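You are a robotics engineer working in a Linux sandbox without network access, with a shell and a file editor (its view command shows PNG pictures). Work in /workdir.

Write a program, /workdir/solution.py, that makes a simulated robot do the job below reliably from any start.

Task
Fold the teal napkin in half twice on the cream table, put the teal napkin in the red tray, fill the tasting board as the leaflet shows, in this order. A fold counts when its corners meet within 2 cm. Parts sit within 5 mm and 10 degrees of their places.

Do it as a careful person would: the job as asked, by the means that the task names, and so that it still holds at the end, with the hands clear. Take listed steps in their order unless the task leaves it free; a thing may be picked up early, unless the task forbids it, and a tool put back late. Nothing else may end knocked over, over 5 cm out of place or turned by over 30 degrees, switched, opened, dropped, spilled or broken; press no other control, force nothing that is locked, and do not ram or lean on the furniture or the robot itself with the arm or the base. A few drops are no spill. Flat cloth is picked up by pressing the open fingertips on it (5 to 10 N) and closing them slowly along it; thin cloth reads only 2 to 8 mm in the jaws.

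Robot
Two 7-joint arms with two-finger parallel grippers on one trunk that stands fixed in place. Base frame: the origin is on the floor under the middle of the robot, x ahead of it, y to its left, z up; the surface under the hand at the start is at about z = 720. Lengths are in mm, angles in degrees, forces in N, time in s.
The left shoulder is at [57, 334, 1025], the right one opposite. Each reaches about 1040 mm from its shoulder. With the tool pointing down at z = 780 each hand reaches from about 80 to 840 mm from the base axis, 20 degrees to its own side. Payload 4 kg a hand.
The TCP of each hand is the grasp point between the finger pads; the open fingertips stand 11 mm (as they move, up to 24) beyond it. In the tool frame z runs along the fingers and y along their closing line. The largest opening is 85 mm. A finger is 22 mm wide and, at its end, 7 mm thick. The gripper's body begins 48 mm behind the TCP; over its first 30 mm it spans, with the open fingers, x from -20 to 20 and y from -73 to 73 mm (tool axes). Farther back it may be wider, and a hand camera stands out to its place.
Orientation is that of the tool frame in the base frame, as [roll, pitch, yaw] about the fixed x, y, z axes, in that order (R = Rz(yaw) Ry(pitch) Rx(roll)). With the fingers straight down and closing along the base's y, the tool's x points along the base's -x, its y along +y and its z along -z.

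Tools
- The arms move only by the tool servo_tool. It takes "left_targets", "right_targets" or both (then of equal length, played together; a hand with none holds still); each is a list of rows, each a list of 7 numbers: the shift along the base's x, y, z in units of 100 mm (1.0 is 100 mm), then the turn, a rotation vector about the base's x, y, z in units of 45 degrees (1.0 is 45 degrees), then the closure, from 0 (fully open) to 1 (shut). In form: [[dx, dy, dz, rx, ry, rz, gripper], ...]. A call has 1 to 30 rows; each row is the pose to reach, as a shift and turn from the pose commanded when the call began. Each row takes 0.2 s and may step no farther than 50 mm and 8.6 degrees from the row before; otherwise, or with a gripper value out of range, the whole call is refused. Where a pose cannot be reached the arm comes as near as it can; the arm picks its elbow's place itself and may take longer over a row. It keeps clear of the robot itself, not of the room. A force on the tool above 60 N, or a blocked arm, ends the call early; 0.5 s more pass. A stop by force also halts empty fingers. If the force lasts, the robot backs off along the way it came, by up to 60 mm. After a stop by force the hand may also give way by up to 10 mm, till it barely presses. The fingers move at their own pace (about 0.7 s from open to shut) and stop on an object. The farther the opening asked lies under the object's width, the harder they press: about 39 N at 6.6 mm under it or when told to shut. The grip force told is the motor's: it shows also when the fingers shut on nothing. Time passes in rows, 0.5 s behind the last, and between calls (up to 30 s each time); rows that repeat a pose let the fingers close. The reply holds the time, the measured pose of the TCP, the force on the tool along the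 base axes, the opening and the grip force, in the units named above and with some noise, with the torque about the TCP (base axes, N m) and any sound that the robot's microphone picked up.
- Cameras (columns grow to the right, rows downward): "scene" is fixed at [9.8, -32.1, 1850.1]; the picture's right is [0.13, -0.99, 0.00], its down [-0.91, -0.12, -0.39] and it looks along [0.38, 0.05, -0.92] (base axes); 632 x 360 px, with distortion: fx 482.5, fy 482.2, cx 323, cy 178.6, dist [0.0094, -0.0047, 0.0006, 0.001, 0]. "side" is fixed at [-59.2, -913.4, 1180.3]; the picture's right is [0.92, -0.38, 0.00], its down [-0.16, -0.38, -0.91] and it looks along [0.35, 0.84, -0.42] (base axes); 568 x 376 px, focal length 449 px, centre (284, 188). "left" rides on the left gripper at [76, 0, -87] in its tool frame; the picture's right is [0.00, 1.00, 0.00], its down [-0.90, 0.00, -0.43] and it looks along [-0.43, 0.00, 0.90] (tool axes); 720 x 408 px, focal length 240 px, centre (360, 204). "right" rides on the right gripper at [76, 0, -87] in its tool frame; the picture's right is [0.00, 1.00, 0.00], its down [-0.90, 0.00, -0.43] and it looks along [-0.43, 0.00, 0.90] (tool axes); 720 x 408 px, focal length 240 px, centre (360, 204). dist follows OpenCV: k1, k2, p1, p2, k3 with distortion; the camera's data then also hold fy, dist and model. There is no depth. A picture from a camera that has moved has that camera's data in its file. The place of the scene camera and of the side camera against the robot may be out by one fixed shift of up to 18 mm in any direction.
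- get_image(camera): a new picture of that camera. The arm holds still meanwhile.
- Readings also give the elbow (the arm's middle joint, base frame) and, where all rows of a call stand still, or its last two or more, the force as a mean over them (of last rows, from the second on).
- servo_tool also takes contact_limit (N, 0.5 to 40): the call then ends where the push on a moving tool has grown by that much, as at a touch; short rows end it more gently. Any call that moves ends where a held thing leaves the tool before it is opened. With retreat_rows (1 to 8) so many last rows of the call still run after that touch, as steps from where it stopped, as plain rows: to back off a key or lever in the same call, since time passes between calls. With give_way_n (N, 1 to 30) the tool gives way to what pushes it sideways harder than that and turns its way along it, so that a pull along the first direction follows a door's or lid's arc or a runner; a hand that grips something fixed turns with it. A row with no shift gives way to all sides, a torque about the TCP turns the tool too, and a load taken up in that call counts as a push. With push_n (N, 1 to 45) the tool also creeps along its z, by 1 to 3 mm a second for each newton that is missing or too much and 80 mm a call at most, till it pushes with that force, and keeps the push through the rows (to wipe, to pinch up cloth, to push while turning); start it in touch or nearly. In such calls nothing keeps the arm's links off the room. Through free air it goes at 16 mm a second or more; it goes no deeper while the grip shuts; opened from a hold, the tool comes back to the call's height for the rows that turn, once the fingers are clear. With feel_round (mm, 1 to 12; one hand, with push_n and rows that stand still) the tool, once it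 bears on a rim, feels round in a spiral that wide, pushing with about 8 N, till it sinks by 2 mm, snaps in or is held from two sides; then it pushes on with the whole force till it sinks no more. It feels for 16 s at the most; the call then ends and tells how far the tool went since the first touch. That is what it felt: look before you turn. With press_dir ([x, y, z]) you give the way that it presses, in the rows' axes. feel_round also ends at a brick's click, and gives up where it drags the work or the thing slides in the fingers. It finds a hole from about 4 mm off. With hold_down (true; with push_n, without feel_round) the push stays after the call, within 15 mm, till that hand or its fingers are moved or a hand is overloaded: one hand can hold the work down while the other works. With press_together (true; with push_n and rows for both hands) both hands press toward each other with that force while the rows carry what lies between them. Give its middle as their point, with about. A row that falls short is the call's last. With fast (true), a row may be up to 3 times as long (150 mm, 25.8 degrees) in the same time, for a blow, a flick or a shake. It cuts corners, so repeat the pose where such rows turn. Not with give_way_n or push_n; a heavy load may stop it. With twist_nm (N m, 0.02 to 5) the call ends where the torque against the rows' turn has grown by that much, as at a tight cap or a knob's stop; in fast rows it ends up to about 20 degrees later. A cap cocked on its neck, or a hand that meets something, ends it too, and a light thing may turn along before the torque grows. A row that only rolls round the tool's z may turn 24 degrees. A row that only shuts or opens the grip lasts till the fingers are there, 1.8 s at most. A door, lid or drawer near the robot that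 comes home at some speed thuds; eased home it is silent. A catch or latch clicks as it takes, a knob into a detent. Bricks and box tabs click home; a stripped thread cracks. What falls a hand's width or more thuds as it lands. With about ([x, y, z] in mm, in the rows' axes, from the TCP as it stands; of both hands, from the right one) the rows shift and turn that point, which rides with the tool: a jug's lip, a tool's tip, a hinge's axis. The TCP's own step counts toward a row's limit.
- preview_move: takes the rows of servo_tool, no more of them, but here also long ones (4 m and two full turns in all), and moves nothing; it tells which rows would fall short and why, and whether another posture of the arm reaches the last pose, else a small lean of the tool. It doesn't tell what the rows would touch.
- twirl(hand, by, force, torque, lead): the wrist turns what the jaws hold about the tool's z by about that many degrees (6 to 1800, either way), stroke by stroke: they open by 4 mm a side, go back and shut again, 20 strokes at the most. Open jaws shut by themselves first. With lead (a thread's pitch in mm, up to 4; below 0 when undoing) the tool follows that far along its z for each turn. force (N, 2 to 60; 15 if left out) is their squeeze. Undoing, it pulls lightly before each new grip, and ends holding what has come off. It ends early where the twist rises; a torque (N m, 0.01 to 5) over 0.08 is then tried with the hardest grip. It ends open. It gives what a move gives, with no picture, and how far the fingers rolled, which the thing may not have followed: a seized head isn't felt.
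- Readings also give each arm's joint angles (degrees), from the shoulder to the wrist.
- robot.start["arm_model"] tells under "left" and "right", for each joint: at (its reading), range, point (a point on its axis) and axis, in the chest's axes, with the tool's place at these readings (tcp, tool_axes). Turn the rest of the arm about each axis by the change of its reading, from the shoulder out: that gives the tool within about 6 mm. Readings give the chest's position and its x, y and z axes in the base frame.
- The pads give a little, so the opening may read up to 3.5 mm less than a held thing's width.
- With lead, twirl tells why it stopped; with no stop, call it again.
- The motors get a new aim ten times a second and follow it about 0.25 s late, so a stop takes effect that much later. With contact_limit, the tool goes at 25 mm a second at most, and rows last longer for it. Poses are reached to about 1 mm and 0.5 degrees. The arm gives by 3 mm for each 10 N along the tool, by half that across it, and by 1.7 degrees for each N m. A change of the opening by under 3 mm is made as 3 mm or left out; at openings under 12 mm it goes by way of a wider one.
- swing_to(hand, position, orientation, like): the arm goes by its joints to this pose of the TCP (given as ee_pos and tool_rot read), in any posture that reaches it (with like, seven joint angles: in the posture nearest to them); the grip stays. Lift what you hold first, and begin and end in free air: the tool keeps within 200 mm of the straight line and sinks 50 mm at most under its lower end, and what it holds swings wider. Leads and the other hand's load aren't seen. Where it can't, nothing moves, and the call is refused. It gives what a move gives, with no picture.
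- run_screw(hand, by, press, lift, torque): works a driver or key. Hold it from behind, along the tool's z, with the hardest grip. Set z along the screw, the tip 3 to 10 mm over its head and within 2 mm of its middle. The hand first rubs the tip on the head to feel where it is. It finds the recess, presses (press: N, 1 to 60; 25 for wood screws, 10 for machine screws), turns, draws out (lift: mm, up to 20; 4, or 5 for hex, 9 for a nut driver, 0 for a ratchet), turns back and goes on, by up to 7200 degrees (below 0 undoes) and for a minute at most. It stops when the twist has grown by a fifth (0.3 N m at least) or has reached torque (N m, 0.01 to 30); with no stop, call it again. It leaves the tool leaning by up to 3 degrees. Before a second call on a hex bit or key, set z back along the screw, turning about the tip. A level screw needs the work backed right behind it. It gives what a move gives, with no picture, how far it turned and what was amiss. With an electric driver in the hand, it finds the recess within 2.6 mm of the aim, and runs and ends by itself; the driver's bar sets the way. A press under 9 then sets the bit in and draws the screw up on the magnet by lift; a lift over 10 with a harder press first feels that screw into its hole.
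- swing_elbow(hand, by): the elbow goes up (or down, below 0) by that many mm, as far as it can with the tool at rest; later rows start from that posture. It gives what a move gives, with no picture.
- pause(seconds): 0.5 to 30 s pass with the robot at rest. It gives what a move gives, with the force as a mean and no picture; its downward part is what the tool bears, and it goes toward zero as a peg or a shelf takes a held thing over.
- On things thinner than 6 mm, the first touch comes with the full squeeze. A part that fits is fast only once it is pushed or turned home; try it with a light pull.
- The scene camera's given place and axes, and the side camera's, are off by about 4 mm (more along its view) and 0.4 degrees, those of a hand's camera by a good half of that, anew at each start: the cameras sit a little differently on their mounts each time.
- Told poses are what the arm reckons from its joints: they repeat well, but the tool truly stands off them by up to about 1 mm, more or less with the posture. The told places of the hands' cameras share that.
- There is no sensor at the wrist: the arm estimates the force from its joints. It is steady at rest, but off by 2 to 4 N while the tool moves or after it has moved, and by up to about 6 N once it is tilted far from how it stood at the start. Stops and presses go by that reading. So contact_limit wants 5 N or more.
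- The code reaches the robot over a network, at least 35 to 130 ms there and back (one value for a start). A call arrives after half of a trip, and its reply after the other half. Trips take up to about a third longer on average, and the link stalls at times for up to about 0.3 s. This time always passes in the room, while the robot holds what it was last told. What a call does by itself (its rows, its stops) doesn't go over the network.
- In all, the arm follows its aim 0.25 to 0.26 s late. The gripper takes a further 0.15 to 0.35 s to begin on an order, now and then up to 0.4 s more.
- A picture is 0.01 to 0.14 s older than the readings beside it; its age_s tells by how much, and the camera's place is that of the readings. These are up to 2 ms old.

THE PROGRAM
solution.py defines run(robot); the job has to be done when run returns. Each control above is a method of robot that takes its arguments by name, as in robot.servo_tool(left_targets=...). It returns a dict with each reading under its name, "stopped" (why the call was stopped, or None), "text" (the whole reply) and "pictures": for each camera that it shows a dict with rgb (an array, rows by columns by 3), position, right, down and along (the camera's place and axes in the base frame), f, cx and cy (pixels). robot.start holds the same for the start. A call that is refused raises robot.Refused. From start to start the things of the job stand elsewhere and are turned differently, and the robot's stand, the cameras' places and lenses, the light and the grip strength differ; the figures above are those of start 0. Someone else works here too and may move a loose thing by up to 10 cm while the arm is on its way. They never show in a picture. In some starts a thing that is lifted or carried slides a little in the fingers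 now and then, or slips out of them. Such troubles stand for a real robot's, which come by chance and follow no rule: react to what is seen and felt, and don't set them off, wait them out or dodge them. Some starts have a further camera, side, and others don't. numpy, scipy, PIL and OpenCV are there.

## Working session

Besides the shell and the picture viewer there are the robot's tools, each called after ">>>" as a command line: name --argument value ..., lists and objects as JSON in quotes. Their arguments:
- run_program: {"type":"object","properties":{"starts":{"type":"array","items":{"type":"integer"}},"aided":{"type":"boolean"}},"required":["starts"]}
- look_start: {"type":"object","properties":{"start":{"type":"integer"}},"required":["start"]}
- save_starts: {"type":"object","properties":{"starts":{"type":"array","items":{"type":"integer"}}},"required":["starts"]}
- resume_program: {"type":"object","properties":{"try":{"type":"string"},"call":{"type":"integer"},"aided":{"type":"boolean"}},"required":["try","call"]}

Start 0 reads:
clock: 0.0
left_ee_pos: [474.8, 263.5, 997.4]
left_tool_rot: [180.0, 0.0, -180.0]
left_wrist_force: [0.0, 0.0, 0.0]
left_moment: [0.0, 0.0, 0.0]
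left_grip_width: 85.2
left_finger_force: 0.1
left_joint angles: [-34.0, 33.9, -69.6, 92.8, 32.5, 76.4, 139.7]
left_elbow: [244.9, 465.9, 1377.1]
right_ee_pos: [521.2, -152.7, 1010.7]
right_tool_rot: [179.9, 0.0, -180.0]
right_wrist_force: [0.0, 0.0, 0.0]
right_moment: [0.0, 0.0, 0.0]
right_grip_width: 85.2
right_finger_force: 0.0
right_joint angles: [-2.6, 32.4, -40.7, 76.9, 20.8, 78.1, 142.2]
right_elbow: [282.1, -347.0, 1382.1]
chest position: [-0.1, 0.1, 1024.7]
chest axes: [[1.0, -0.0004, 0.0], [0.0004, 1.0, 0.0], [0.0, 0.0, 1.0]]
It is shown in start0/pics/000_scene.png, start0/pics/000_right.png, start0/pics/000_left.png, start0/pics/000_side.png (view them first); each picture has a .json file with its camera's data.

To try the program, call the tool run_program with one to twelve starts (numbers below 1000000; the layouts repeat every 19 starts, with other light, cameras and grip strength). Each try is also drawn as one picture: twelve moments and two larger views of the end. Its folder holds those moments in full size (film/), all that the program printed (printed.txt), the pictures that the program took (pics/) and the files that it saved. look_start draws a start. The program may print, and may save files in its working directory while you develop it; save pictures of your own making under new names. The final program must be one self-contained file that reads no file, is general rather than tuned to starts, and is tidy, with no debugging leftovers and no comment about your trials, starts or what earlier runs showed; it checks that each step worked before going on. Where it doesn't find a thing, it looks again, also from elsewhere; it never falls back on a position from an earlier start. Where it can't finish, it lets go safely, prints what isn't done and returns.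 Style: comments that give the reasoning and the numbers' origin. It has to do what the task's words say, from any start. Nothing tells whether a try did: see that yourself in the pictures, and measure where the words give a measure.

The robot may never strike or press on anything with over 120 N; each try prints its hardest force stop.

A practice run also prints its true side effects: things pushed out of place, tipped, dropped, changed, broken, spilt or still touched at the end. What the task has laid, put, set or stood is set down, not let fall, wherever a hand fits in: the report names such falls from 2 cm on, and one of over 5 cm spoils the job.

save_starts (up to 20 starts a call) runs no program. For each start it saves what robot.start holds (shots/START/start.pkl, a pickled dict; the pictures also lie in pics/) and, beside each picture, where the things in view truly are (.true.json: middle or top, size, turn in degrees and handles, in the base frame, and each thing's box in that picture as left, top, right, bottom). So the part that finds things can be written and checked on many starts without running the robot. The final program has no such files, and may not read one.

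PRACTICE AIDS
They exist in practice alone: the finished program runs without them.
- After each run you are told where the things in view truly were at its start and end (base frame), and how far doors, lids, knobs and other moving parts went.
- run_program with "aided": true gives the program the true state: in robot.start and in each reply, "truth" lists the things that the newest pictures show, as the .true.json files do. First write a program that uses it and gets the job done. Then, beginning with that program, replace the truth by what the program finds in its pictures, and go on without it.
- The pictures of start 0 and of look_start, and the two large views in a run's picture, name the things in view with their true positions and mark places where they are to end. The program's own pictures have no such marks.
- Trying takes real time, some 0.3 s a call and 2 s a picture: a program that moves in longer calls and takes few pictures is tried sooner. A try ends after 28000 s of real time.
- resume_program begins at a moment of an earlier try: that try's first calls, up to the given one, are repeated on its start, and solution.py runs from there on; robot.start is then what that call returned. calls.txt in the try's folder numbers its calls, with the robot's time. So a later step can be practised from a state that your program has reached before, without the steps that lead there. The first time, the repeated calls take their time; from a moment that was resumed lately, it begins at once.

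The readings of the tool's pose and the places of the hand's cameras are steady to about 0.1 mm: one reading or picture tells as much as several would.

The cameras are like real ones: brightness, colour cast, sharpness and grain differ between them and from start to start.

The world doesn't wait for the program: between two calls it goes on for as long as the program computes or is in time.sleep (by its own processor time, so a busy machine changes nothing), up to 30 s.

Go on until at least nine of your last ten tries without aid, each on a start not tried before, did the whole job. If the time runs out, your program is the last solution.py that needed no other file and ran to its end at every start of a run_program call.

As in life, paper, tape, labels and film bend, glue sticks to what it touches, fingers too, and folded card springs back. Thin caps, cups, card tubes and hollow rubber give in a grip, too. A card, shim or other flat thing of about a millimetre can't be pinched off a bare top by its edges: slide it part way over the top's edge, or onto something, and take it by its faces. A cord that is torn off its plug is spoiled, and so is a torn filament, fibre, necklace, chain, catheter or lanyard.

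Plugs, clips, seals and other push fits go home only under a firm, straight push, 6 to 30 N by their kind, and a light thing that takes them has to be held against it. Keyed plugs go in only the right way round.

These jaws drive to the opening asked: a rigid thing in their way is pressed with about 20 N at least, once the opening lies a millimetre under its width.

```bash
cd /workdir; ls -laR . | head -50; nproc; free -g; python3 -c "import cv2, numpy, scipy; print(cv2.__version__, numpy.__version__, scipy.__version__)"; for f in start0/pics/*.json; do echo $f; cat $f; echo; done
```

```text
.:
total 16
drwxr-xr-x  4 agent agent 4096 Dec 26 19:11 .
drwxr-xr-x 22 root  root  4096 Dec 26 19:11 ..
drwxr-xr-x  2 agent agent 4096 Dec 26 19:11 pics
drwxr-xr-x  3 agent agent 4096 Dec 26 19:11 start0

./pics:
total 8
drwxr-xr-x 2 agent agent 4096 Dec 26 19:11 .
drwxr-xr-x 4 agent agent 4096 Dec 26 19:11 ..

./start0:
total 12
drwxr-xr-x 3 agent agent 4096 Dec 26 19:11 .
drwxr-xr-x 4 agent agent 4096 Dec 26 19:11 ..
drwxr-xr-x 2 agent agent 4096 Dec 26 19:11 pics

./start0/pics:
total 1424
drwxr-xr-x 2 agent agent   4096 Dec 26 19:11 .
drwxr-xr-x 3 agent agent   4096 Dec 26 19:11 ..
-rw-r--r-- 1 agent agent    194 Jan  1  1970 000_left.json
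-rw-r--r-- 1 agent agent 402017 Jan  1  1970 000_left.png
-rw-r--r-- 1 agent agent    192 Jan  1  1970 000_right.json
-rw-r--r-- 1 agent agent 402144 Jan  1  1970 000_right.png
-rw-r--r-- 1 agent agent    270 Jan  1  1970 000_scene.json
-rw-r--r-- 1 agent agent 355726 Jan  1  1970 000_scene.png
-rw-r--r-- 1 agent agent    194 Jan  1  1970 000_side.json
-rw-r--r-- 1 agent agent 262398 Jan  1  1970 000_side.png
2
               total        used        free      shared  buff/cache   available
Mem:               3           0           3           0           0           3
Swap:              0           0           0
4.12.0 2.3.5 1.16.1
start0/pics/000_left.json
{"position": [399.8, 263.8, 1084.4], "right": [0.0012, 1.0, 0.0002], "down": [0.9024, -0.0012, 0.4309], "along": [0.4309, -0.0003, -0.9024], "f": 240.3, "cx": 360.0, "cy": 204.0, "age_s": 0.097}
start0/pics/000_right.json
{"position": [446.4, -152.8, 1096.9], "right": [0.0001, 1.0, 0.0031], "down": [0.9023, -0.0013, 0.431], "along": [0.431, 0.0029, -0.9023], "f": 240.3, "cx": 360.0, "cy": 204.0, "age_s": 0.111}
start0/pics/000_scene.json
{"position": [9.8, -32.1, 1850.1], "right": [0.131, -0.9914, 0.0], "down": [-0.9143, -0.1208, -0.3866], "along": [0.3833, 0.0507, -0.9222], "f": 482.5, "cx": 323.0, "cy": 178.6, "fy": 482.2, "dist": [0.0094, -0.0047, 0.0006, 0.001, 0], "model": "radial", "age_s": 0.106}
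start0/pics/000_side.json
{"position": [-59.2, -913.4, 1180.3], "right": [0.9238, -0.3829, 0.0], "down": [-0.159, -0.3836, -0.9097], "along": [0.3484, 0.8403, -0.4153], "f": 448.9, "cx": 284.0, "cy": 188.0, "age_s": 0.1}
```

View /workdir/start0/pics/000_scene.png

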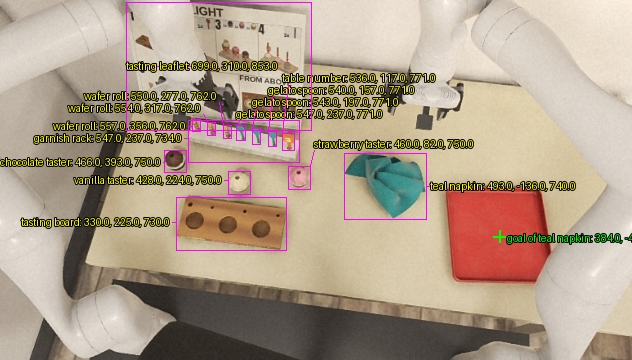

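View /workdir/start0/pics/000_right.png

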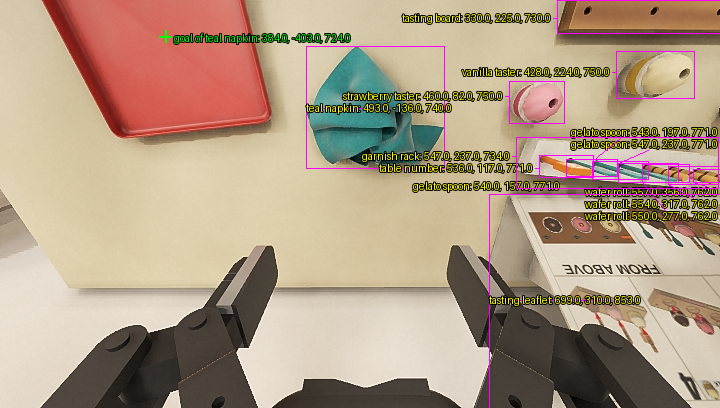

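View /workdir/start0/pics/000_left.png

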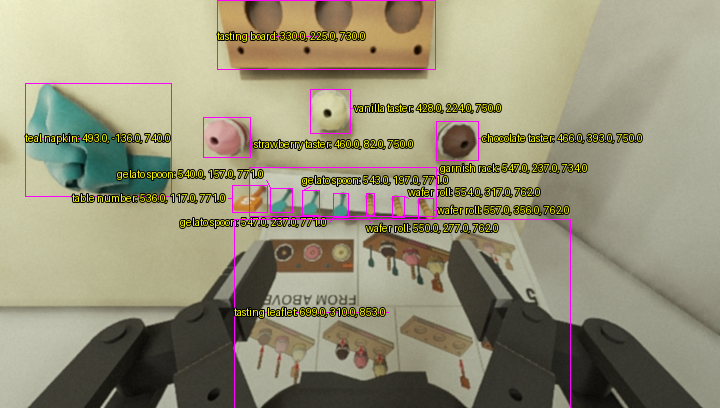

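View /workdir/start0/pics/000_side.png

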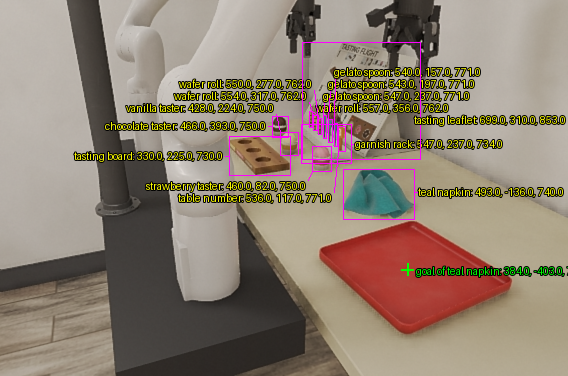

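>>> save_starts --starts '[0,1,2,3,4,5,6,7,8,9,10,11,12,13,14,15,16,17,18]'

```text
shots/0: start.pkl, pics/000_scene.true.json, pics/000_right.true.json, pics/000_left.true.json, pics/000_side.true.json
shots/1: start.pkl, pics/000_scene.true.json, pics/000_right.true.json, pics/000_left.true.json, pics/000_side.true.json
shots/2: start.pkl, pics/000_scene.true.json, pics/000_right.true.json, pics/000_left.true.json, pics/000_side.true.json
shots/3: start.pkl, pics/000_scene.true.json, pics/000_right.true.json, pics/000_left.true.json, pics/000_side.true.json
shots/4: start.pkl, pics/000_scene.true.json, pics/000_right.true.json, pics/000_left.true.json, pics/000_side.true.json
shots/5: start.pkl, pics/000_scene.true.json, pics/000_right.true.json, pics/000_left.true.json, pics/000_side.true.json
shots/6: start.pkl, pics/000_scene.true.json, pics/000_right.true.json, pics/000_left.true.json, pics/000_side.true.json
shots/7: start.pkl, pics/000_scene.true.json, pics/000_right.true.json, pics/000_left.true.json, pics/000_side.true.json
shots/8: start.pkl, pics/000_scene.true.json, pics/000_right.true.json, pics/000_left.true.json, pics/000_side.true.json
shots/9: start.pkl, pics/000_scene.true.json, pics/000_right.true.json, pics/000_left.true.json, pics/000_side.true.json
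shots/10: start.pkl, pics/000_scene.true.json, pics/000_right.true.json, pics/000_left.true.json, pics/000_side.true.json
shots/11: start.pkl, pics/000_scene.true.json, pics/000_right.true.json, pics/000_left.true.json, pics/000_side.true.json
shots/12: start.pkl, pics/000_scene.true.json, pics/000_right.true.json, pics/000_left.true.json, pics/000_side.true.json
shots/13: start.pkl, pics/000_scene.true.json, pics/000_right.true.json, pics/000_left.true.json, pics/000_side.true.json
shots/14: start.pkl, pics/000_scene.true.json, pics/000_right.true.json, pics/000_left.true.json, pics/000_side.true.json
shots/15: start.pkl, pics/000_scene.true.json, pics/000_right.true.json, pics/000_left.true.json, pics/000_side.true.json
shots/16: start.pkl, pics/000_scene.true.json, pics/000_right.true.json, pics/000_left.true.json, pics/000_side.true.json
shots/17: start.pkl, pics/000_scene.true.json, pics/000_right.true.json, pics/000_left.true.json, pics/000_side.true.json
shots/18: start.pkl, pics/000_scene.true.json, pics/000_right.true.json, pics/000_left.true.json, pics/000_side.true.json
```

```bash
cd /workdir; ls -R shots/0; cat shots/0/pics/000_scene.true.json; echo; python3 -c "
import pickle
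s=pickle.load(open('shots/0/start.pkl','rb'))
for k,v in s.items():
    if k=='pictures':
        for c,p in v.items(): print(c,{a:(b if a!='rgb' else b.shape) for a,b in p.items()})
    else: print(k,repr(v))
"
```

```text
shots/0:
pics
start.pkl

shots/0/pics:
000_left.json
000_left.png
000_left.true.json
000_right.json
000_right.png
000_right.true.json
000_scene.json
000_scene.png
000_scene.true.json
000_side.json
000_side.png
000_side.true.json
{"time_s": 0.0, "things": [{"name": "teal napkin", "centre": [493.0, -136.0, 740.0], "corners": [[473.0, -231.0, 721.0], [559.0, -69.0, 721.0], [496.0, -26.0, 721.0], [394.0, -155.0, 721.0]], "top_z": 778.0, "own_corners": [[496.0, -26.0, 721.0], [550.0, -143.0, 739.0], [552.0, -195.0, 721.0], [437.0, -163.0, 721.0]], "lies_open": 0.21, "box": [344, 153, 426, 219]}, {"name": "cream table", "top": [505.0, -100.0, 720.0], "size": [1290.0, 610.0], "yaw": -90.0}, {"name": "red tray", "top": [384.0, -403.0, 724.0], "size": [224.0, 224.0], "yaw": -84.0}, {"name": "vanilla taster", "centre": [428.0, 224.0, 750.0], "size": [49.0, 49.0, 60.0], "yaw": 161.0, "tilt": 0, "foot_top_z": [720.0, 780.0], "box": [228, 171, 250, 194]}, {"name": "wafer roll", "centre": [557.0, 356.0, 762.0], "size": [10.0, 10.0, 70.0], "yaw": -95.0, "tilt": 0, "foot_top_z": [727.0, 797.0], "box": [192, 119, 200, 131]}, {"name": "gelato spoon", "centre": [547.0, 237.0, 771.0], "size": [18.0, 6.0, 88.0], "yaw": -95.0, "tilt": 0, "foot_top_z": [727.0, 815.0], "box": [236, 125, 245, 140]}, {"name": "strawberry taster", "centre": [460.0, 82.0, 750.0], "size": [49.0, 49.0, 60.0], "yaw": -44.0, "tilt": 0, "foot_top_z": [720.0, 780.0], "box": [288, 166, 310, 189]}, {"name": "wafer roll", "centre": [554.0, 317.0, 762.0], "size": [10.0, 10.0, 70.0], "yaw": -95.0, "tilt":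 0, "foot_top_z": [727.0, 797.0], "box": [207, 122, 215, 135]}, {"name": "gelato spoon", "centre": [543.0, 197.0, 771.0], "size": [18.0, 6.0, 88.0], "yaw": -95.0, "tilt": 0, "foot_top_z": [727.0, 815.0], "box": [252, 128, 260, 144]}, {"name": "chocolate taster", "centre": [466.0, 393.0, 750.0], "size": [49.0, 49.0, 60.0], "yaw": 99.0, "tilt": 0, "foot_top_z": [720.0, 780.0], "box": [164, 150, 186, 172]}, {"name": "wafer roll", "centre": [550.0, 277.0, 762.0], "size": [10.0, 10.0, 70.0], "yaw": -95.0, "tilt": 0, "foot_top_z": [727.0, 797.0], "box": [223, 125, 231, 138]}, {"name": "gelato spoon", "centre": [540.0, 157.0, 771.0], "size": [18.0, 6.0, 88.0], "yaw": -95.0, "tilt": 0, "foot_top_z": [727.0, 815.0], "box": [268, 131, 276, 146]}, {"name": "table number", "centre": [536.0, 117.0, 771.0], "size": [28.0, 9.0, 88.0], "yaw": -95.0, "tilt": 0, "foot_top_z": [727.0, 815.0], "box": [282, 133, 294, 150]}, {"name": "garnish rack", "centre": [547.0, 237.0, 734.0], "size": [275.0, 50.0, 29.0], "yaw": -95.0, "tilt": 0, "foot_top_z": [720.0, 749.0], "box": [188, 120, 299, 162]}, {"name": "tasting leaflet", "centre": [699.0, 310.0, 853.0], "size": [420.0, 193.0, 265.0], "yaw": -90.0, "tilt": 0, "foot_top_z": [720.0, 985.0], "box": [126, 2, 311, 130]}, {"name": "tasting board", "centre": [330.0, 225.0, 730.0], "size": [245.0, 96.0, 20.0], "yaw": -90.0, "tilt": 0, "foot_top_z": [720.0, 740.0], "box": [176, 197, 286, 250]}]}
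stopped None
text 'clock: 0.0\nleft_ee_pos: [474.8, 263.5, 997.4]\nleft_tool_rot: [180.0, 0.0, -180.0]\nleft_wrist_force: [0.0, 0.0, 0.0]\nleft_moment: [0.0, 0.0, 0.0]\nleft_grip_width: 85.2\nleft_finger_force: 0.1\nleft_joint angles: [-34.0, 33.9, -69.6, 92.8, 32.5, 76.4, 139.7]\nleft_elbow: [244.9, 465.9, 1377.1]\nright_ee_pos: [521.2, -152.7, 1010.7]\nright_tool_rot: [179.9, 0.0, -180.0]\nright_wrist_force: [0.0, 0.0, 0.0]\nright_moment: [0.0, 0.0, 0.0]\nright_grip_width: 85.2\nright_finger_force: 0.0\nright_joint angles: [-2.6, 32.4, -40.7, 76.9, 20.8, 78.1, 142.2]\nright_elbow: [282.1, -347.0, 1382.1]\nchest position: [-0.1, 0.1, 1024.7]\nchest axes: [[1.0, -0.0004, 0.0], [0.0004, 1.0, 0.0], [0.0, 0.0, 1.0]]'
clock 0.0
left_ee_pos [474.8, 263.5, 997.4]
left_tool_rot [180.0, 0.0, -180.0]
left_wrist_force [0.0, 0.0, 0.0]
left_moment [0.0, 0.0, 0.0]
left_grip_width 85.2
left_finger_force 0.1
left_joint angles [-34.0, 33.9, -69.6, 92.8, 32.5, 76.4, 139.7]
left_elbow [244.9, 465.9, 1377.1]
right_ee_pos [521.2, -152.7, 1010.7]
right_tool_rot [179.9, 0.0, -180.0]
right_wrist_force [0.0, 0.0, 0.0]
right_moment [0.0, 0.0, 0.0]
right_grip_width 85.2
right_finger_force 0.0
right_joint angles [-2.6, 32.4, -40.7, 76.9, 20.8, 78.1, 142.2]
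right_elbow [282.1, -347.0, 1382.1]
chest position [-0.1, 0.1, 1024.7]
chest axes [[1.0, -0.0004, 0.0], [0.0004, 1.0, 0.0], [0.0, 0.0, 1.0]]
scene {'position': array([   9.8,  -32.1, 1850.1]), 'right': array([ 0.131 , -0.9914,  0.    ]), 'down': array([-0.9143, -0.1208, -0.3866]), 'along': array([ 0.3833,  0.0507, -0.9222]), 'f': 482.5, 'cx': 323.0, 'cy': 178.6, 'fy': 482.2, 'dist': array([ 0.0094, -0.0047,  0.0006,  0.001 ,  0.    ]), 'model': 'radial', 'age_s': 0.106, 'rgb': (360, 632, 3)}
right {'position': array([ 446.4, -152.8, 1096.9]), 'right': array([1.0e-04, 1.0e+00, 3.1e-03]), 'down': array([ 0.9023, -0.0013,  0.431 ]), 'along': array([ 0.431 ,  0.0029, -0.9023]), 'f': 240.3, 'cx': 360.0, 'cy': 204.0, 'age_s': 0.111, 'rgb': (408, 720, 3)}
left {'position': array([ 399.8,  263.8, 1084.4]), 'right': array([1.2e-03, 1.0e+00, 2.0e-04]), 'down': array([ 0.9024, -0.0012,  0.4309]), 'along': array([ 4.309e-01, -3.000e-04, -9.024e-01]), 'f': 240.3, 'cx': 360.0, 'cy': 204.0, 'age_s': 0.097, 'rgb': (408, 720, 3)}
side {'position': array([ -59.2, -913.4, 1180.3]), 'right': array([ 0.9238, -0.3829,  0.    ]), 'down': array([-0.159 , -0.3836, -0.9097]), 'along': array([ 0.3484,  0.8403, -0.4153]), 'f': 448.9, 'cx': 284.0, 'cy': 188.0, 'age_s': 0.1, 'rgb': (376, 568, 3)}
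arm_model {'left': {'at': [-34.04, 33.88, -69.58, 92.77, 32.45, 76.44, 139.74], 'range': [[-175.0, 175.0], [-126.0, 126.0], [-175.0, 175.0], [2.0, 145.0], [-175.0, 175.0], [-117.0, 117.0], [-175.0, 175.0]], 'point': [[60.0, 330.0, -128.4], [57.0, 334.5, 0.0], [150.6, 405.4, 174.7], [244.9, 466.4, 352.6], [396.6, 330.7, 307.1], [475.0, 264.0, 282.3], [474.8, 263.7, 114.8]], 'axis': [[0.0, 0.0, -1.0], [-0.5598, 0.8287, 0.0], [0.462, 0.3121, 0.8302], [0.4494, 0.7247, -0.5224], [0.7414, -0.6288, -0.2344], [0.6466, 0.7628, -0.0009], [-0.0005, -0.0008, -1.0]], 'slides': [False, False, False, False, False, False, False], 'tcp': [474.8, 263.6, -27.2], 'tool_axes': [[-1.0, 0.0004, 0.0005], [0.0004, 1.0, -0.0008], [-0.0005, -0.0008, -1.0]]}, 'right': {'at': [-2.64, 32.45, -40.72, 76.88, 20.83, 78.12, 142.25], 'range': [[-175.0, 175.0], [-126.0, 126.0], [-175.0, 175.0], [2.0, 145.0], [-175.0, 175.0], [-117.0, 117.0], [-175.0, 175.0]], 'point': [[60.0, -330.0, -128.4], [59.8, -335.4, 0.0], [172.2, -346.9, 177.5], [281.7, -347.1, 357.3], [439.6, -217.0, 316.9], [521.4, -153.3, 295.3], [521.2, -152.7, 127.8]], 'axis': [[0.0, 0.0, 1.0], [0.046, 0.9989, 0.0], [-0.536, 0.0247, -0.8439], [-0.515, 0.7825, 0.35], [-0.7732, -0.6003, 0.2044], [-0.613, 0.7901, 0.0019], [0.0001, -0.0024, 1.0]], 'slides': [False, False, False, False, False, False, False], 'tcp': [521.2, -152.4, -14.2], 'tool_axes': [[-1.0, -0.0009, 0.0001], [-0.0009, 1.0, 0.0024], [-0.0001, 0.0024, -1.0]]}}
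```

```bash
cd /workdir; mkdir -p view; python3 -c "
import pickle,cv2,numpy as np
ims=[]
for i in range(19):
    s=pickle.load(open(f'shots/{i}/start.pkl','rb'))
    p=s['pictures']
    print(i,{c:(p[c]['rgb'].shape,round(p[c]['f']),np.round(p[c]['position']).tolist()) for c in p})
    im=cv2.resize(p['scene']['rgb'][:,:,::-1],(632,360)).copy()
    cv2.putText(im,str(i),(5,25),0,1,(0,0,255),2)
    ims.append(im)
ims+= [ims[0]*0]*5
for k in range(4):
    a=ims[k*6:k*6+6]
    cv2.imwrite(f'view/m{k}.png',np.vstack([np.hstack(a[j*2:j*2+2]) for j in range(3)]))
"
```

```text
0 {'scene': ((360, 632, 3), 482, [10.0, -32.0, 1850.0]), 'right': ((408, 720, 3), 240, [446.0, -153.0, 1097.0]), 'left': ((408, 720, 3), 240, [400.0, 264.0, 1084.0]), 'side': ((376, 568, 3), 449, [-59.0, -913.0, 1180.0])}
1 {'scene': ((360, 632, 3), 479, [297.0, -26.0, 1842.0]), 'right': ((408, 720, 3), 240, [414.0, -232.0, 1123.0]), 'left': ((408, 720, 3), 240, [410.0, 241.0, 1147.0]), 'side': ((376, 568, 3), 464, [174.0, -1023.0, 1134.0])}
2 {'scene': ((360, 632, 3), 416, [659.0, 268.0, 1955.0]), 'right': ((408, 720, 3), 240, [298.0, -42.0, 1148.0]), 'left': ((408, 720, 3), 240, [256.0, 716.0, 1106.0]), 'side': ((376, 568, 3), 516, [-165.0, -1089.0, 1242.0])}
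3 {'scene': ((360, 632, 3), 482, [-46.0, -91.0, 1826.0]), 'right': ((408, 720, 3), 240, [446.0, -150.0, 1066.0]), 'left': ((408, 720, 3), 240, [499.0, 331.0, 1068.0]), 'side': ((376, 568, 3), 516, [-112.0, -935.0, 1050.0])}
4 {'scene': ((360, 632, 3), 417, [686.0, -90.0, 1886.0]), 'right': ((408, 720, 3), 240, [378.0, -79.0, 1114.0]), 'left': ((408, 720, 3), 240, [436.0, 363.0, 1126.0]), 'side': ((376, 568, 3), 504, [-158.0, 825.0, 1274.0])}
5 {'scene': ((360, 632, 3), 482, [12.0, 78.0, 1836.0]), 'right': ((408, 720, 3), 240, [375.0, -96.0, 1147.0]), 'left': ((408, 720, 3), 240, [449.0, 343.0, 1073.0]), 'side': ((376, 568, 3), 516, [-93.0, 844.0, 1202.0])}
6 {'scene': ((360, 632, 3), 272, [514.0, -151.0, 1884.0]), 'right': ((408, 720, 3), 240, [380.0, -59.0, 1054.0]), 'left': ((408, 720, 3), 240, [404.0, 403.0, 1135.0]), 'side': ((376, 568, 3), 516, [-78.0, 777.0, 1915.0])}
7 {'scene': ((360, 632, 3), 482, [317.0, 64.0, 1888.0]), 'right': ((408, 720, 3), 240, [442.0, -162.0, 1064.0]), 'left': ((408, 720, 3), 240, [404.0, 334.0, 1129.0]), 'side': ((376, 568, 3), 482, [10.0, -913.0, 1113.0])}
8 {'scene': ((360, 632, 3), 482, [-10.0, -59.0, 1807.0]), 'right': ((408, 720, 3), 240, [458.0, -101.0, 1076.0]), 'left': ((408, 720, 3), 240, [380.0, 296.0, 1122.0]), 'side': ((376, 568, 3), 516, [-129.0, 777.0, 1164.0])}
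9 {'scene': ((360, 632, 3), 273, [426.0, -2.0, 1930.0]), 'right': ((408, 720, 3), 240, [461.0, -85.0, 1049.0]), 'left': ((408, 720, 3), 240, [409.0, 468.0, 1157.0]), 'side': ((376, 568, 3), 516, [-134.0, 808.0, 1177.0])}
10 {'scene': ((360, 632, 3), 467, [250.0, 44.0, 1802.0]), 'right': ((408, 720, 3), 240, [458.0, -99.0, 1086.0]), 'left': ((408, 720, 3), 240, [378.0, 299.0, 1136.0]), 'side': ((376, 568, 3), 516, [2.0, 823.0, 1040.0])}
11 {'scene': ((360, 632, 3), 364, [609.0, -44.0, 1877.0]), 'right': ((408, 720, 3), 240, [451.0, -136.0, 1064.0]), 'left': ((408, 720, 3), 240, [481.0, 394.0, 1062.0]), 'side': ((376, 568, 3), 516, [121.0, -896.0, 1048.0])}
12 {'scene': ((360, 632, 3), 298, [378.0, -138.0, 1870.0]), 'right': ((408, 720, 3), 240, [300.0, -6.0, 1071.0]), 'left': ((408, 720, 3), 240, [408.0, 399.0, 1118.0]), 'side': ((376, 568, 3), 516, [-262.0, -598.0, 1268.0])}
13 {'scene': ((360, 632, 3), 411, [-12.0, -240.0, 1832.0]), 'right': ((408, 720, 3), 240, [433.0, -193.0, 1069.0]), 'left': ((408, 720, 3), 240, [423.0, 217.0, 1083.0]), 'side': ((376, 568, 3), 516, [-86.0, -1325.0, 1115.0])}
14 {'scene': ((360, 632, 3), 482, [17.0, -102.0, 1886.0]), 'right': ((408, 720, 3), 240, [448.0, -143.0, 1094.0]), 'left': ((408, 720, 3), 240, [402.0, 258.0, 1098.0]), 'side': ((376, 568, 3), 462, [-31.0, -1010.0, 1178.0])}
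15 {'scene': ((360, 632, 3), 254, [410.0, -130.0, 1887.0]), 'right': ((408, 720, 3), 240, [453.0, -121.0, 1091.0]), 'left': ((408, 720, 3), 240, [377.0, 300.0, 1148.0]), 'side': ((376, 568, 3), 496, [-69.0, -879.0, 1182.0])}
16 {'scene': ((360, 632, 3), 452, [351.0, 111.0, 1877.0]), 'right': ((408, 720, 3), 240, [452.0, -130.0, 1106.0]), 'left': ((408, 720, 3), 240, [389.0, 281.0, 1125.0]), 'side': ((376, 568, 3), 516, [24.0, 811.0, 1154.0])}
17 {'scene': ((360, 632, 3), 295, [647.0, -433.0, 1814.0]), 'right': ((408, 720, 3), 240, [424.0, -212.0, 1137.0]), 'left': ((408, 720, 3), 240, [353.0, 164.0, 1155.0]), 'side': ((376, 568, 3), 516, [-17.0, 763.0, 1064.0])}
18 {'scene': ((360, 632, 3), 482, [35.0, 52.0, 1815.0]), 'right': ((408, 720, 3), 240, [451.0, -132.0, 1080.0]), 'left': ((408, 720, 3), 240, [395.0, 272.0, 1154.0]), 'side': ((376, 568, 3), 516, [-197.0, -1136.0, 1215.0])}
```

View /workdir/view/m0.png

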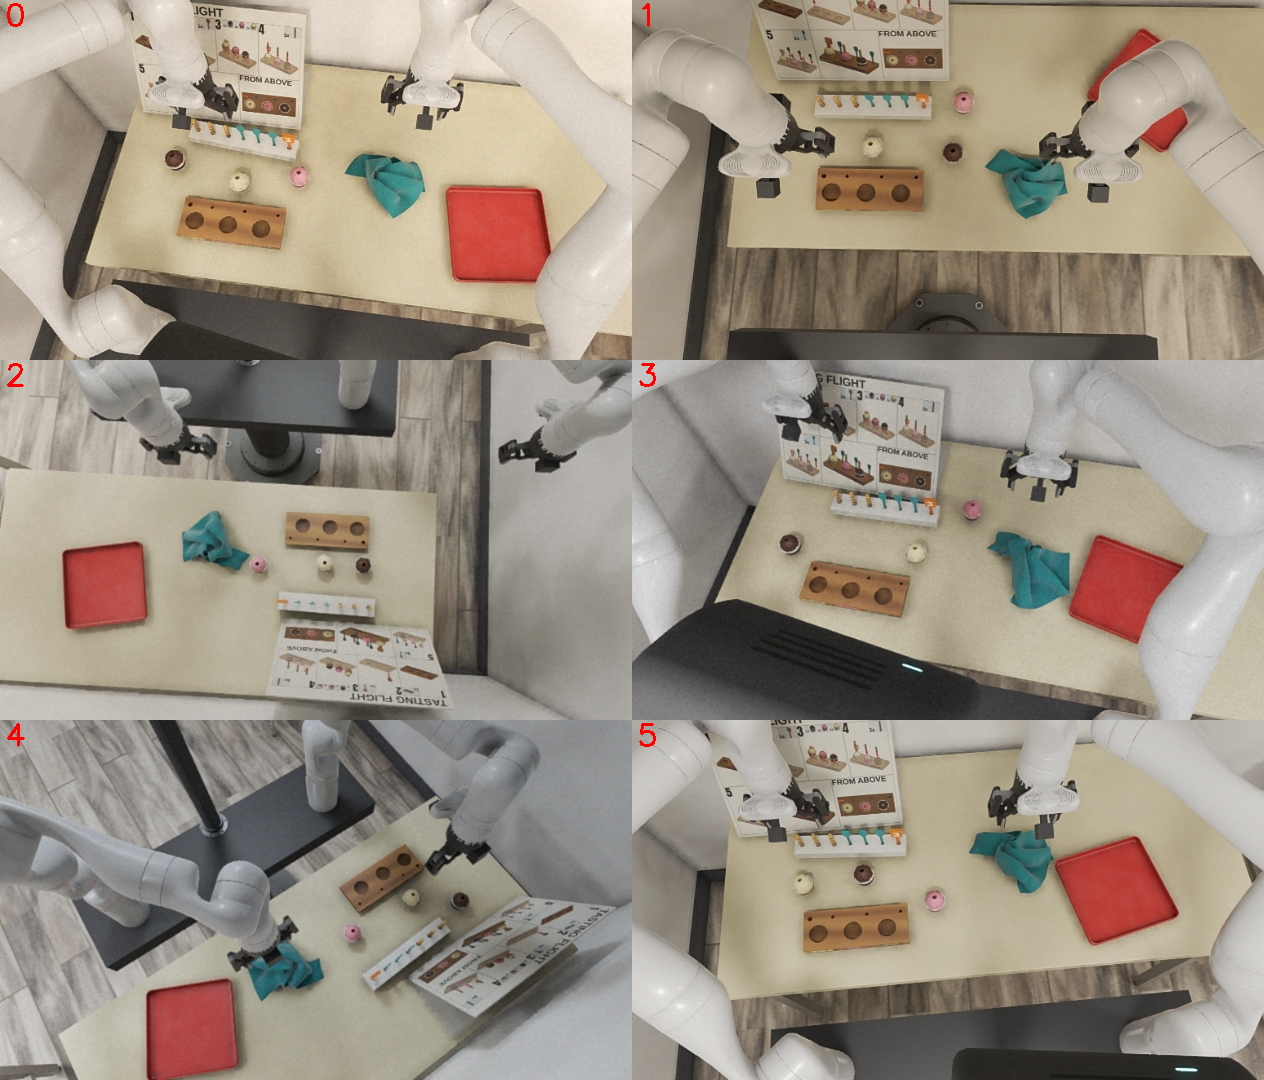

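View /workdir/view/m1.png

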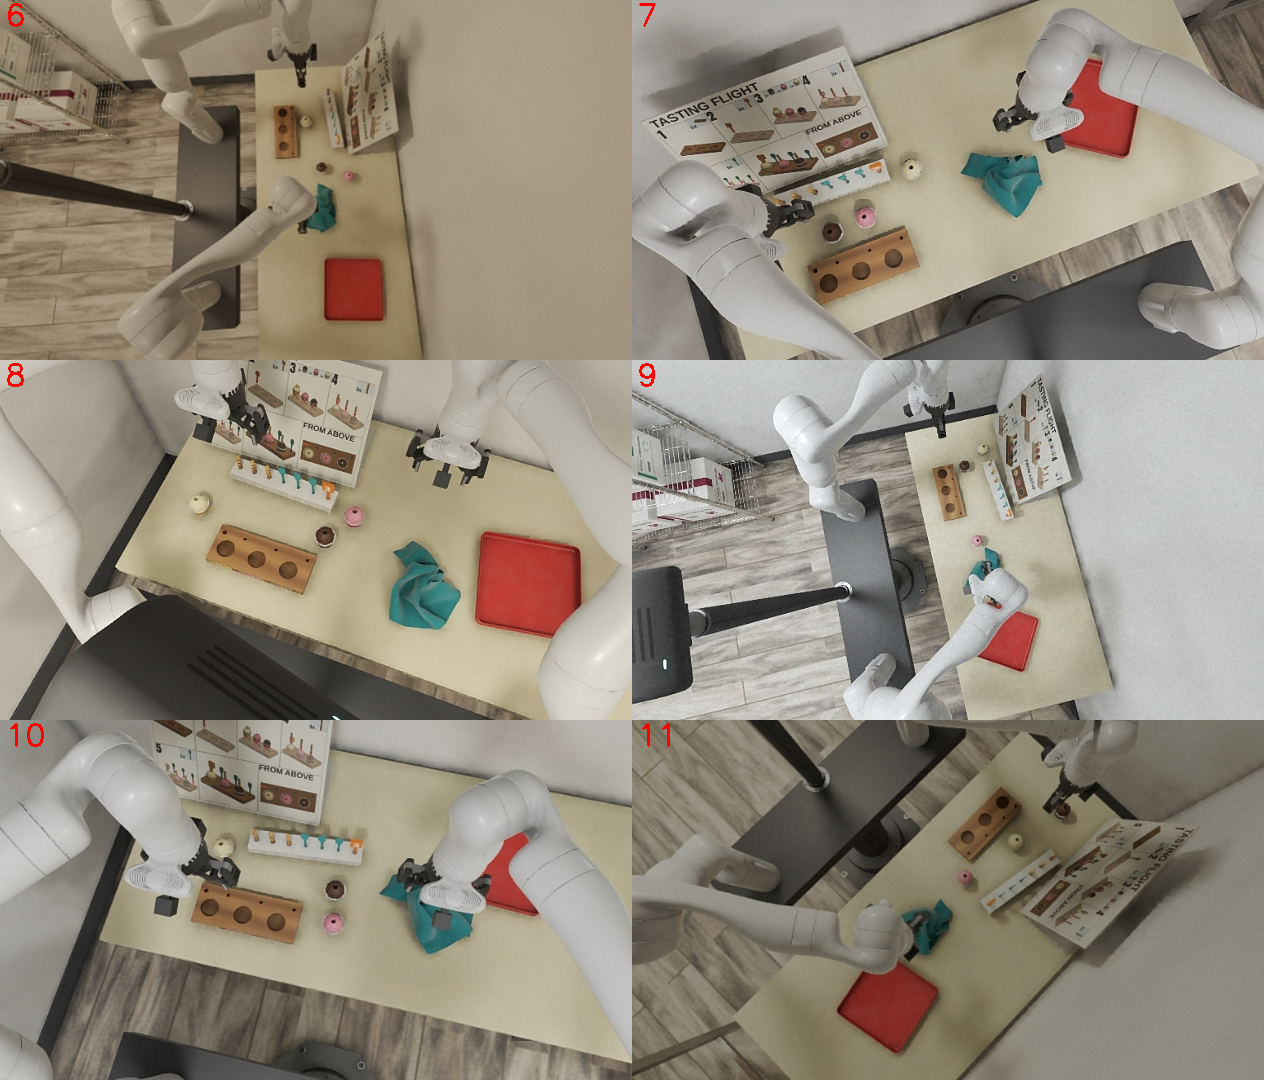

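View /workdir/view/m2.png

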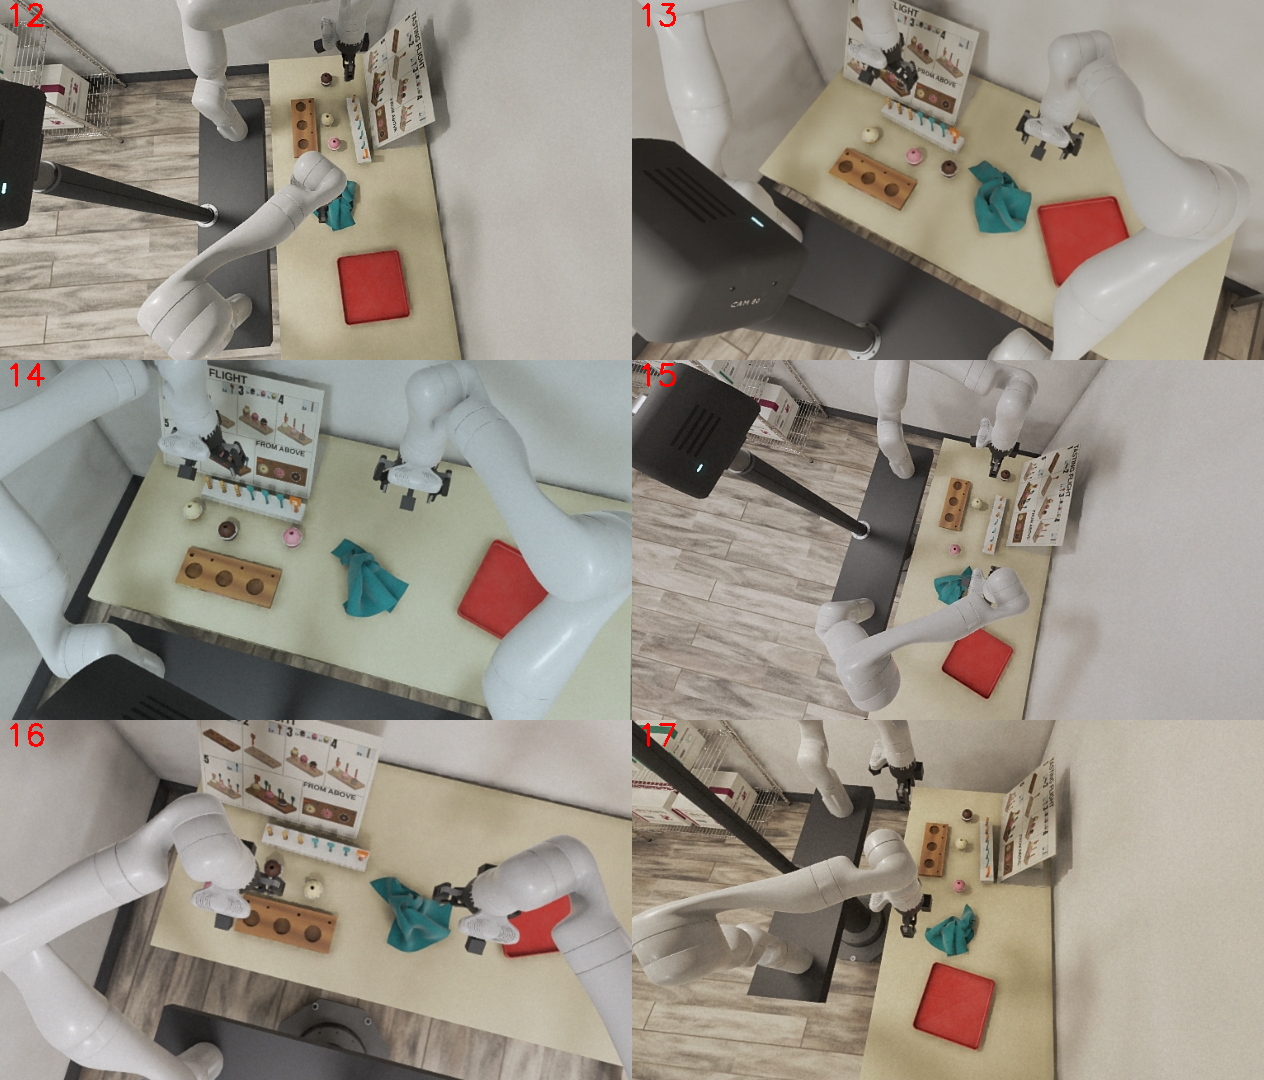

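```bash
cd /workdir; cat > tr.py <<'E'
import json,glob
def truth(i):
    d={}
    for f in sorted(glob.glob(f'/workdir/shots/{i}/pics/*.true.json')):
        for t in json.load(open(f))['things']:
            k=(t['name'],tuple(t.get('centre',t.get('top'))))
            d[k]=t
    return list(d.values())
E
python3 -c "
from tr import *
for i in range(19):
    T=truth(i)
    print('---',i)
    for t in sorted(T,key=lambda t:t['name']):
        n=t['name']
        if n in('wafer roll','gelato spoon'): continue
        if 'napkin' in n: print('  nap',t['centre'],t['top_z'],t['lies_open'])
        else: print('  ',n,t.get('centre',t.get('top')),t['size'],t['yaw'])
" | sed 's/\.0//g' | head -120
```

```text
--- 0
   chocolate taster [466, 393, 750] [49, 49, 60] 99
   cream table [505, -100, 720] [1290, 610] -90
   garnish rack [547, 237, 734] [275, 50, 29] -95
   red tray [384, -403, 724] [224, 224] -84
   strawberry taster [460, 82, 750] [49, 49, 60] -44
   table number [536, 117, 771] [28, 9, 88] -95
   tasting board [330, 225, 730] [245, 96, 20] -90
   tasting leaflet [699, 310, 853] [420, 193, 265] -90
  nap [493, -136, 740] 778 0.21
   vanilla taster [428, 224, 750] [49, 49, 60] 161
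--- 1
   chocolate taster [565, -16, 750] [49, 49, 60] -111
   cream table [655, -150, 720] [1290, 610] -90
   garnish rack [680, 175, 734] [275, 50, 29] -90
   red tray [736, -493, 724] [224, 224] -129
   strawberry taster [688, -39, 750] [49, 49, 60] -178
   table number [680, 55, 771] [28, 9, 88] -90
   tasting board [480, 175, 730] [245, 96, 20] -90
   tasting leaflet [849, 208, 853] [420, 193, 265] -89
  nap [507, -193, 739] 778 0.2
   vanilla taster [578, 171, 750] [49, 49, 60] 170
--- 2
   chocolate taster [579, 384, 750] [49, 49, 60] -68
   cream table [655, -50, 720] [1290, 610] -90
   red tray [677, -361, 724] [224, 224] -80
   strawberry taster [594, 84, 750] [49, 49, 60] -123
   table number [693, 165, 771] [28, 9, 88] -91
  nap [542, -59, 744] 787 0.22
   vanilla taster [579, 274, 750] [49, 49, 60] -81
--- 3
   chocolate taster [407, 409, 750] [49, 49, 60] -86
   cream table [505, -100, 720] [1290, 610] -90
   garnish rack [553, 206, 734] [275, 50, 29] -88
   red tray [440, -415, 724] [224, 224] -104
   strawberry taster [582, -15, 750] [49, 49, 60] -145
   table number [557, 86, 771] [28, 9, 88] -88
   tasting board [330, 225, 730] [245, 96, 20] -90
   tasting leaflet [699, 294, 853] [420, 193, 265] -91
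  nap [469, -175, 739] 781 0.25
   vanilla taster [439, 100, 750] [49, 49, 60] -82
--- 4
   chocolate taster [569, 456, 750] [49, 49, 60] -1
   cream table [555, 0, 720] [1290, 610] -90
   garnish rack [601, 240, 734] [275, 50, 29] -88
   red tray [434, -349, 724] [224, 224] -116
   strawberry taster [472, 147, 750] [49, 49, 60] 139
   table number [605, 120, 771] [28, 9, 88] -88
   tasting board [380, 325, 730] [245, 96, 20] -90
   tasting leaflet [749, 410, 853] [420, 193, 265] -90
  nap [445, -61, 741] 783 0.24
   vanilla taster [483, 348, 750] [49, 49, 60] -89
--- 5
   chocolate taster [507, 251, 750] [49, 49, 60] -51
   cream table [555, -50, 720] [1290, 610] -90
   garnish rack [595, 282, 734] [275, 50, 29] -94
   red tray [421, -356, 724] [224, 224] -77
   strawberry taster [423, 85, 750] [49, 49, 60] -46
   table number [587, 162, 771] [28, 9, 88] -94
   tasting board [380, 275, 730] [245, 96, 20] -90
   tasting leaflet [749, 360, 853] [420, 193, 265] -90
  nap [542, -125, 739] 782 0.23
   vanilla taster [495, 397, 750] [49, 49, 60] 45
--- 6
   chocolate taster [529, 142, 750] [49, 49, 60] -161
   cream table [555, 0, 720] [1290, 610] -90
   garnish rack [595, 368, 734] [275, 50, 29] -84
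   red tray [622, -353, 724] [224, 224] -94
   strawberry taster [643, 97, 750] [49, 49, 60] -72
   table number [608, 248, 771] [28, 9, 88] -84
   tasting board [380, 325, 730] [245, 96, 20] -90
   tasting leaflet [748, 409, 853] [420, 193, 265] -90
  nap [512, -33, 739] 778 0.23
   vanilla taster [476, 358, 750] [49, 49, 60] 22
--- 7
   chocolate taster [479, 314, 750] [49, 49, 60] 39
   cream table [555, -50, 720] [1290, 610] -90
   garnish rack [583, 283, 734] [275, 50, 29] -92
   red tray [553, -381, 724] [224, 224] -125
   red tray [553, -381, 730] [230, 230, 20] -125
   strawberry taster [484, 229, 750] [49, 49, 60] 124
   table number [579, 163, 771] [28, 9, 88] -92
   tasting board [380, 275, 730] [245, 96, 20] -90
  nap [458, -115, 739] 782 0.2
   vanilla taster [553, 89, 750] [49, 49, 60] -26
--- 8
   chocolate taster [425, 99, 750] [49, 49, 60] 90
   cream table [505, -100, 720] [1290, 610] -90
   garnish rack [533, 248, 734] [275, 50, 29] -92
   red tray [481, -381, 724] [224, 224] -81
   strawberry taster [500, 51, 750] [49, 49, 60] -150
   table number [529, 128, 771] [28, 9, 88] -92
   tasting board [330, 225, 730] [245, 96, 20] -90
   tasting leaflet [683, 290, 853] [420, 193, 265] -89
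  nap [394, -148, 742] 789 0.23
   vanilla taster [403, 419, 750] [49, 49, 60] -80
--- 9
   chocolate taster [575, 420, 750] [49, 49, 60] -98
   cream table [655, 0, 720] [1290, 610] -90
   garnish rack [696, 283, 734] [275, 50, 29] -85
   red tray [573, -335, 724] [224, 224] -121
   red tray [573, -335, 730] [230, 230, 20] -121
   strawberry taster [552, 82, 750] [49, 49, 60] -87
   table number [706, 163, 771] [28, 9, 88] -85
   tasting board [480, 325, 730] [245, 96, 20] -90
  nap [564, -63, 738] 770 0.24
   vanilla taster [674, 479, 750] [49, 49, 60] 95
--- 10
   chocolate taster [573, 85, 750] [49, 49, 60] 101
   cream table [655, -50, 720] [1290, 610] -90
   garnish rack [669, 179, 734] [275, 50, 29] -85
   red tray [741, -284, 724] [224, 224] -93
   red tray [741, -284, 730] [230, 230, 20] -93
   strawberry taster [494, 73, 750] [49, 49, 60] -112
   table number [679, 59, 771] [28, 9, 88] -85
   tasting board [480, 275, 730] [245, 96, 20] -90
  nap [588, -138, 740] 787 0.24
   vanilla taster [618, 370, 750] [49, 49, 60] -86
--- 11
   chocolate taster [577, 471, 750] [49, 49, 60] -80
```

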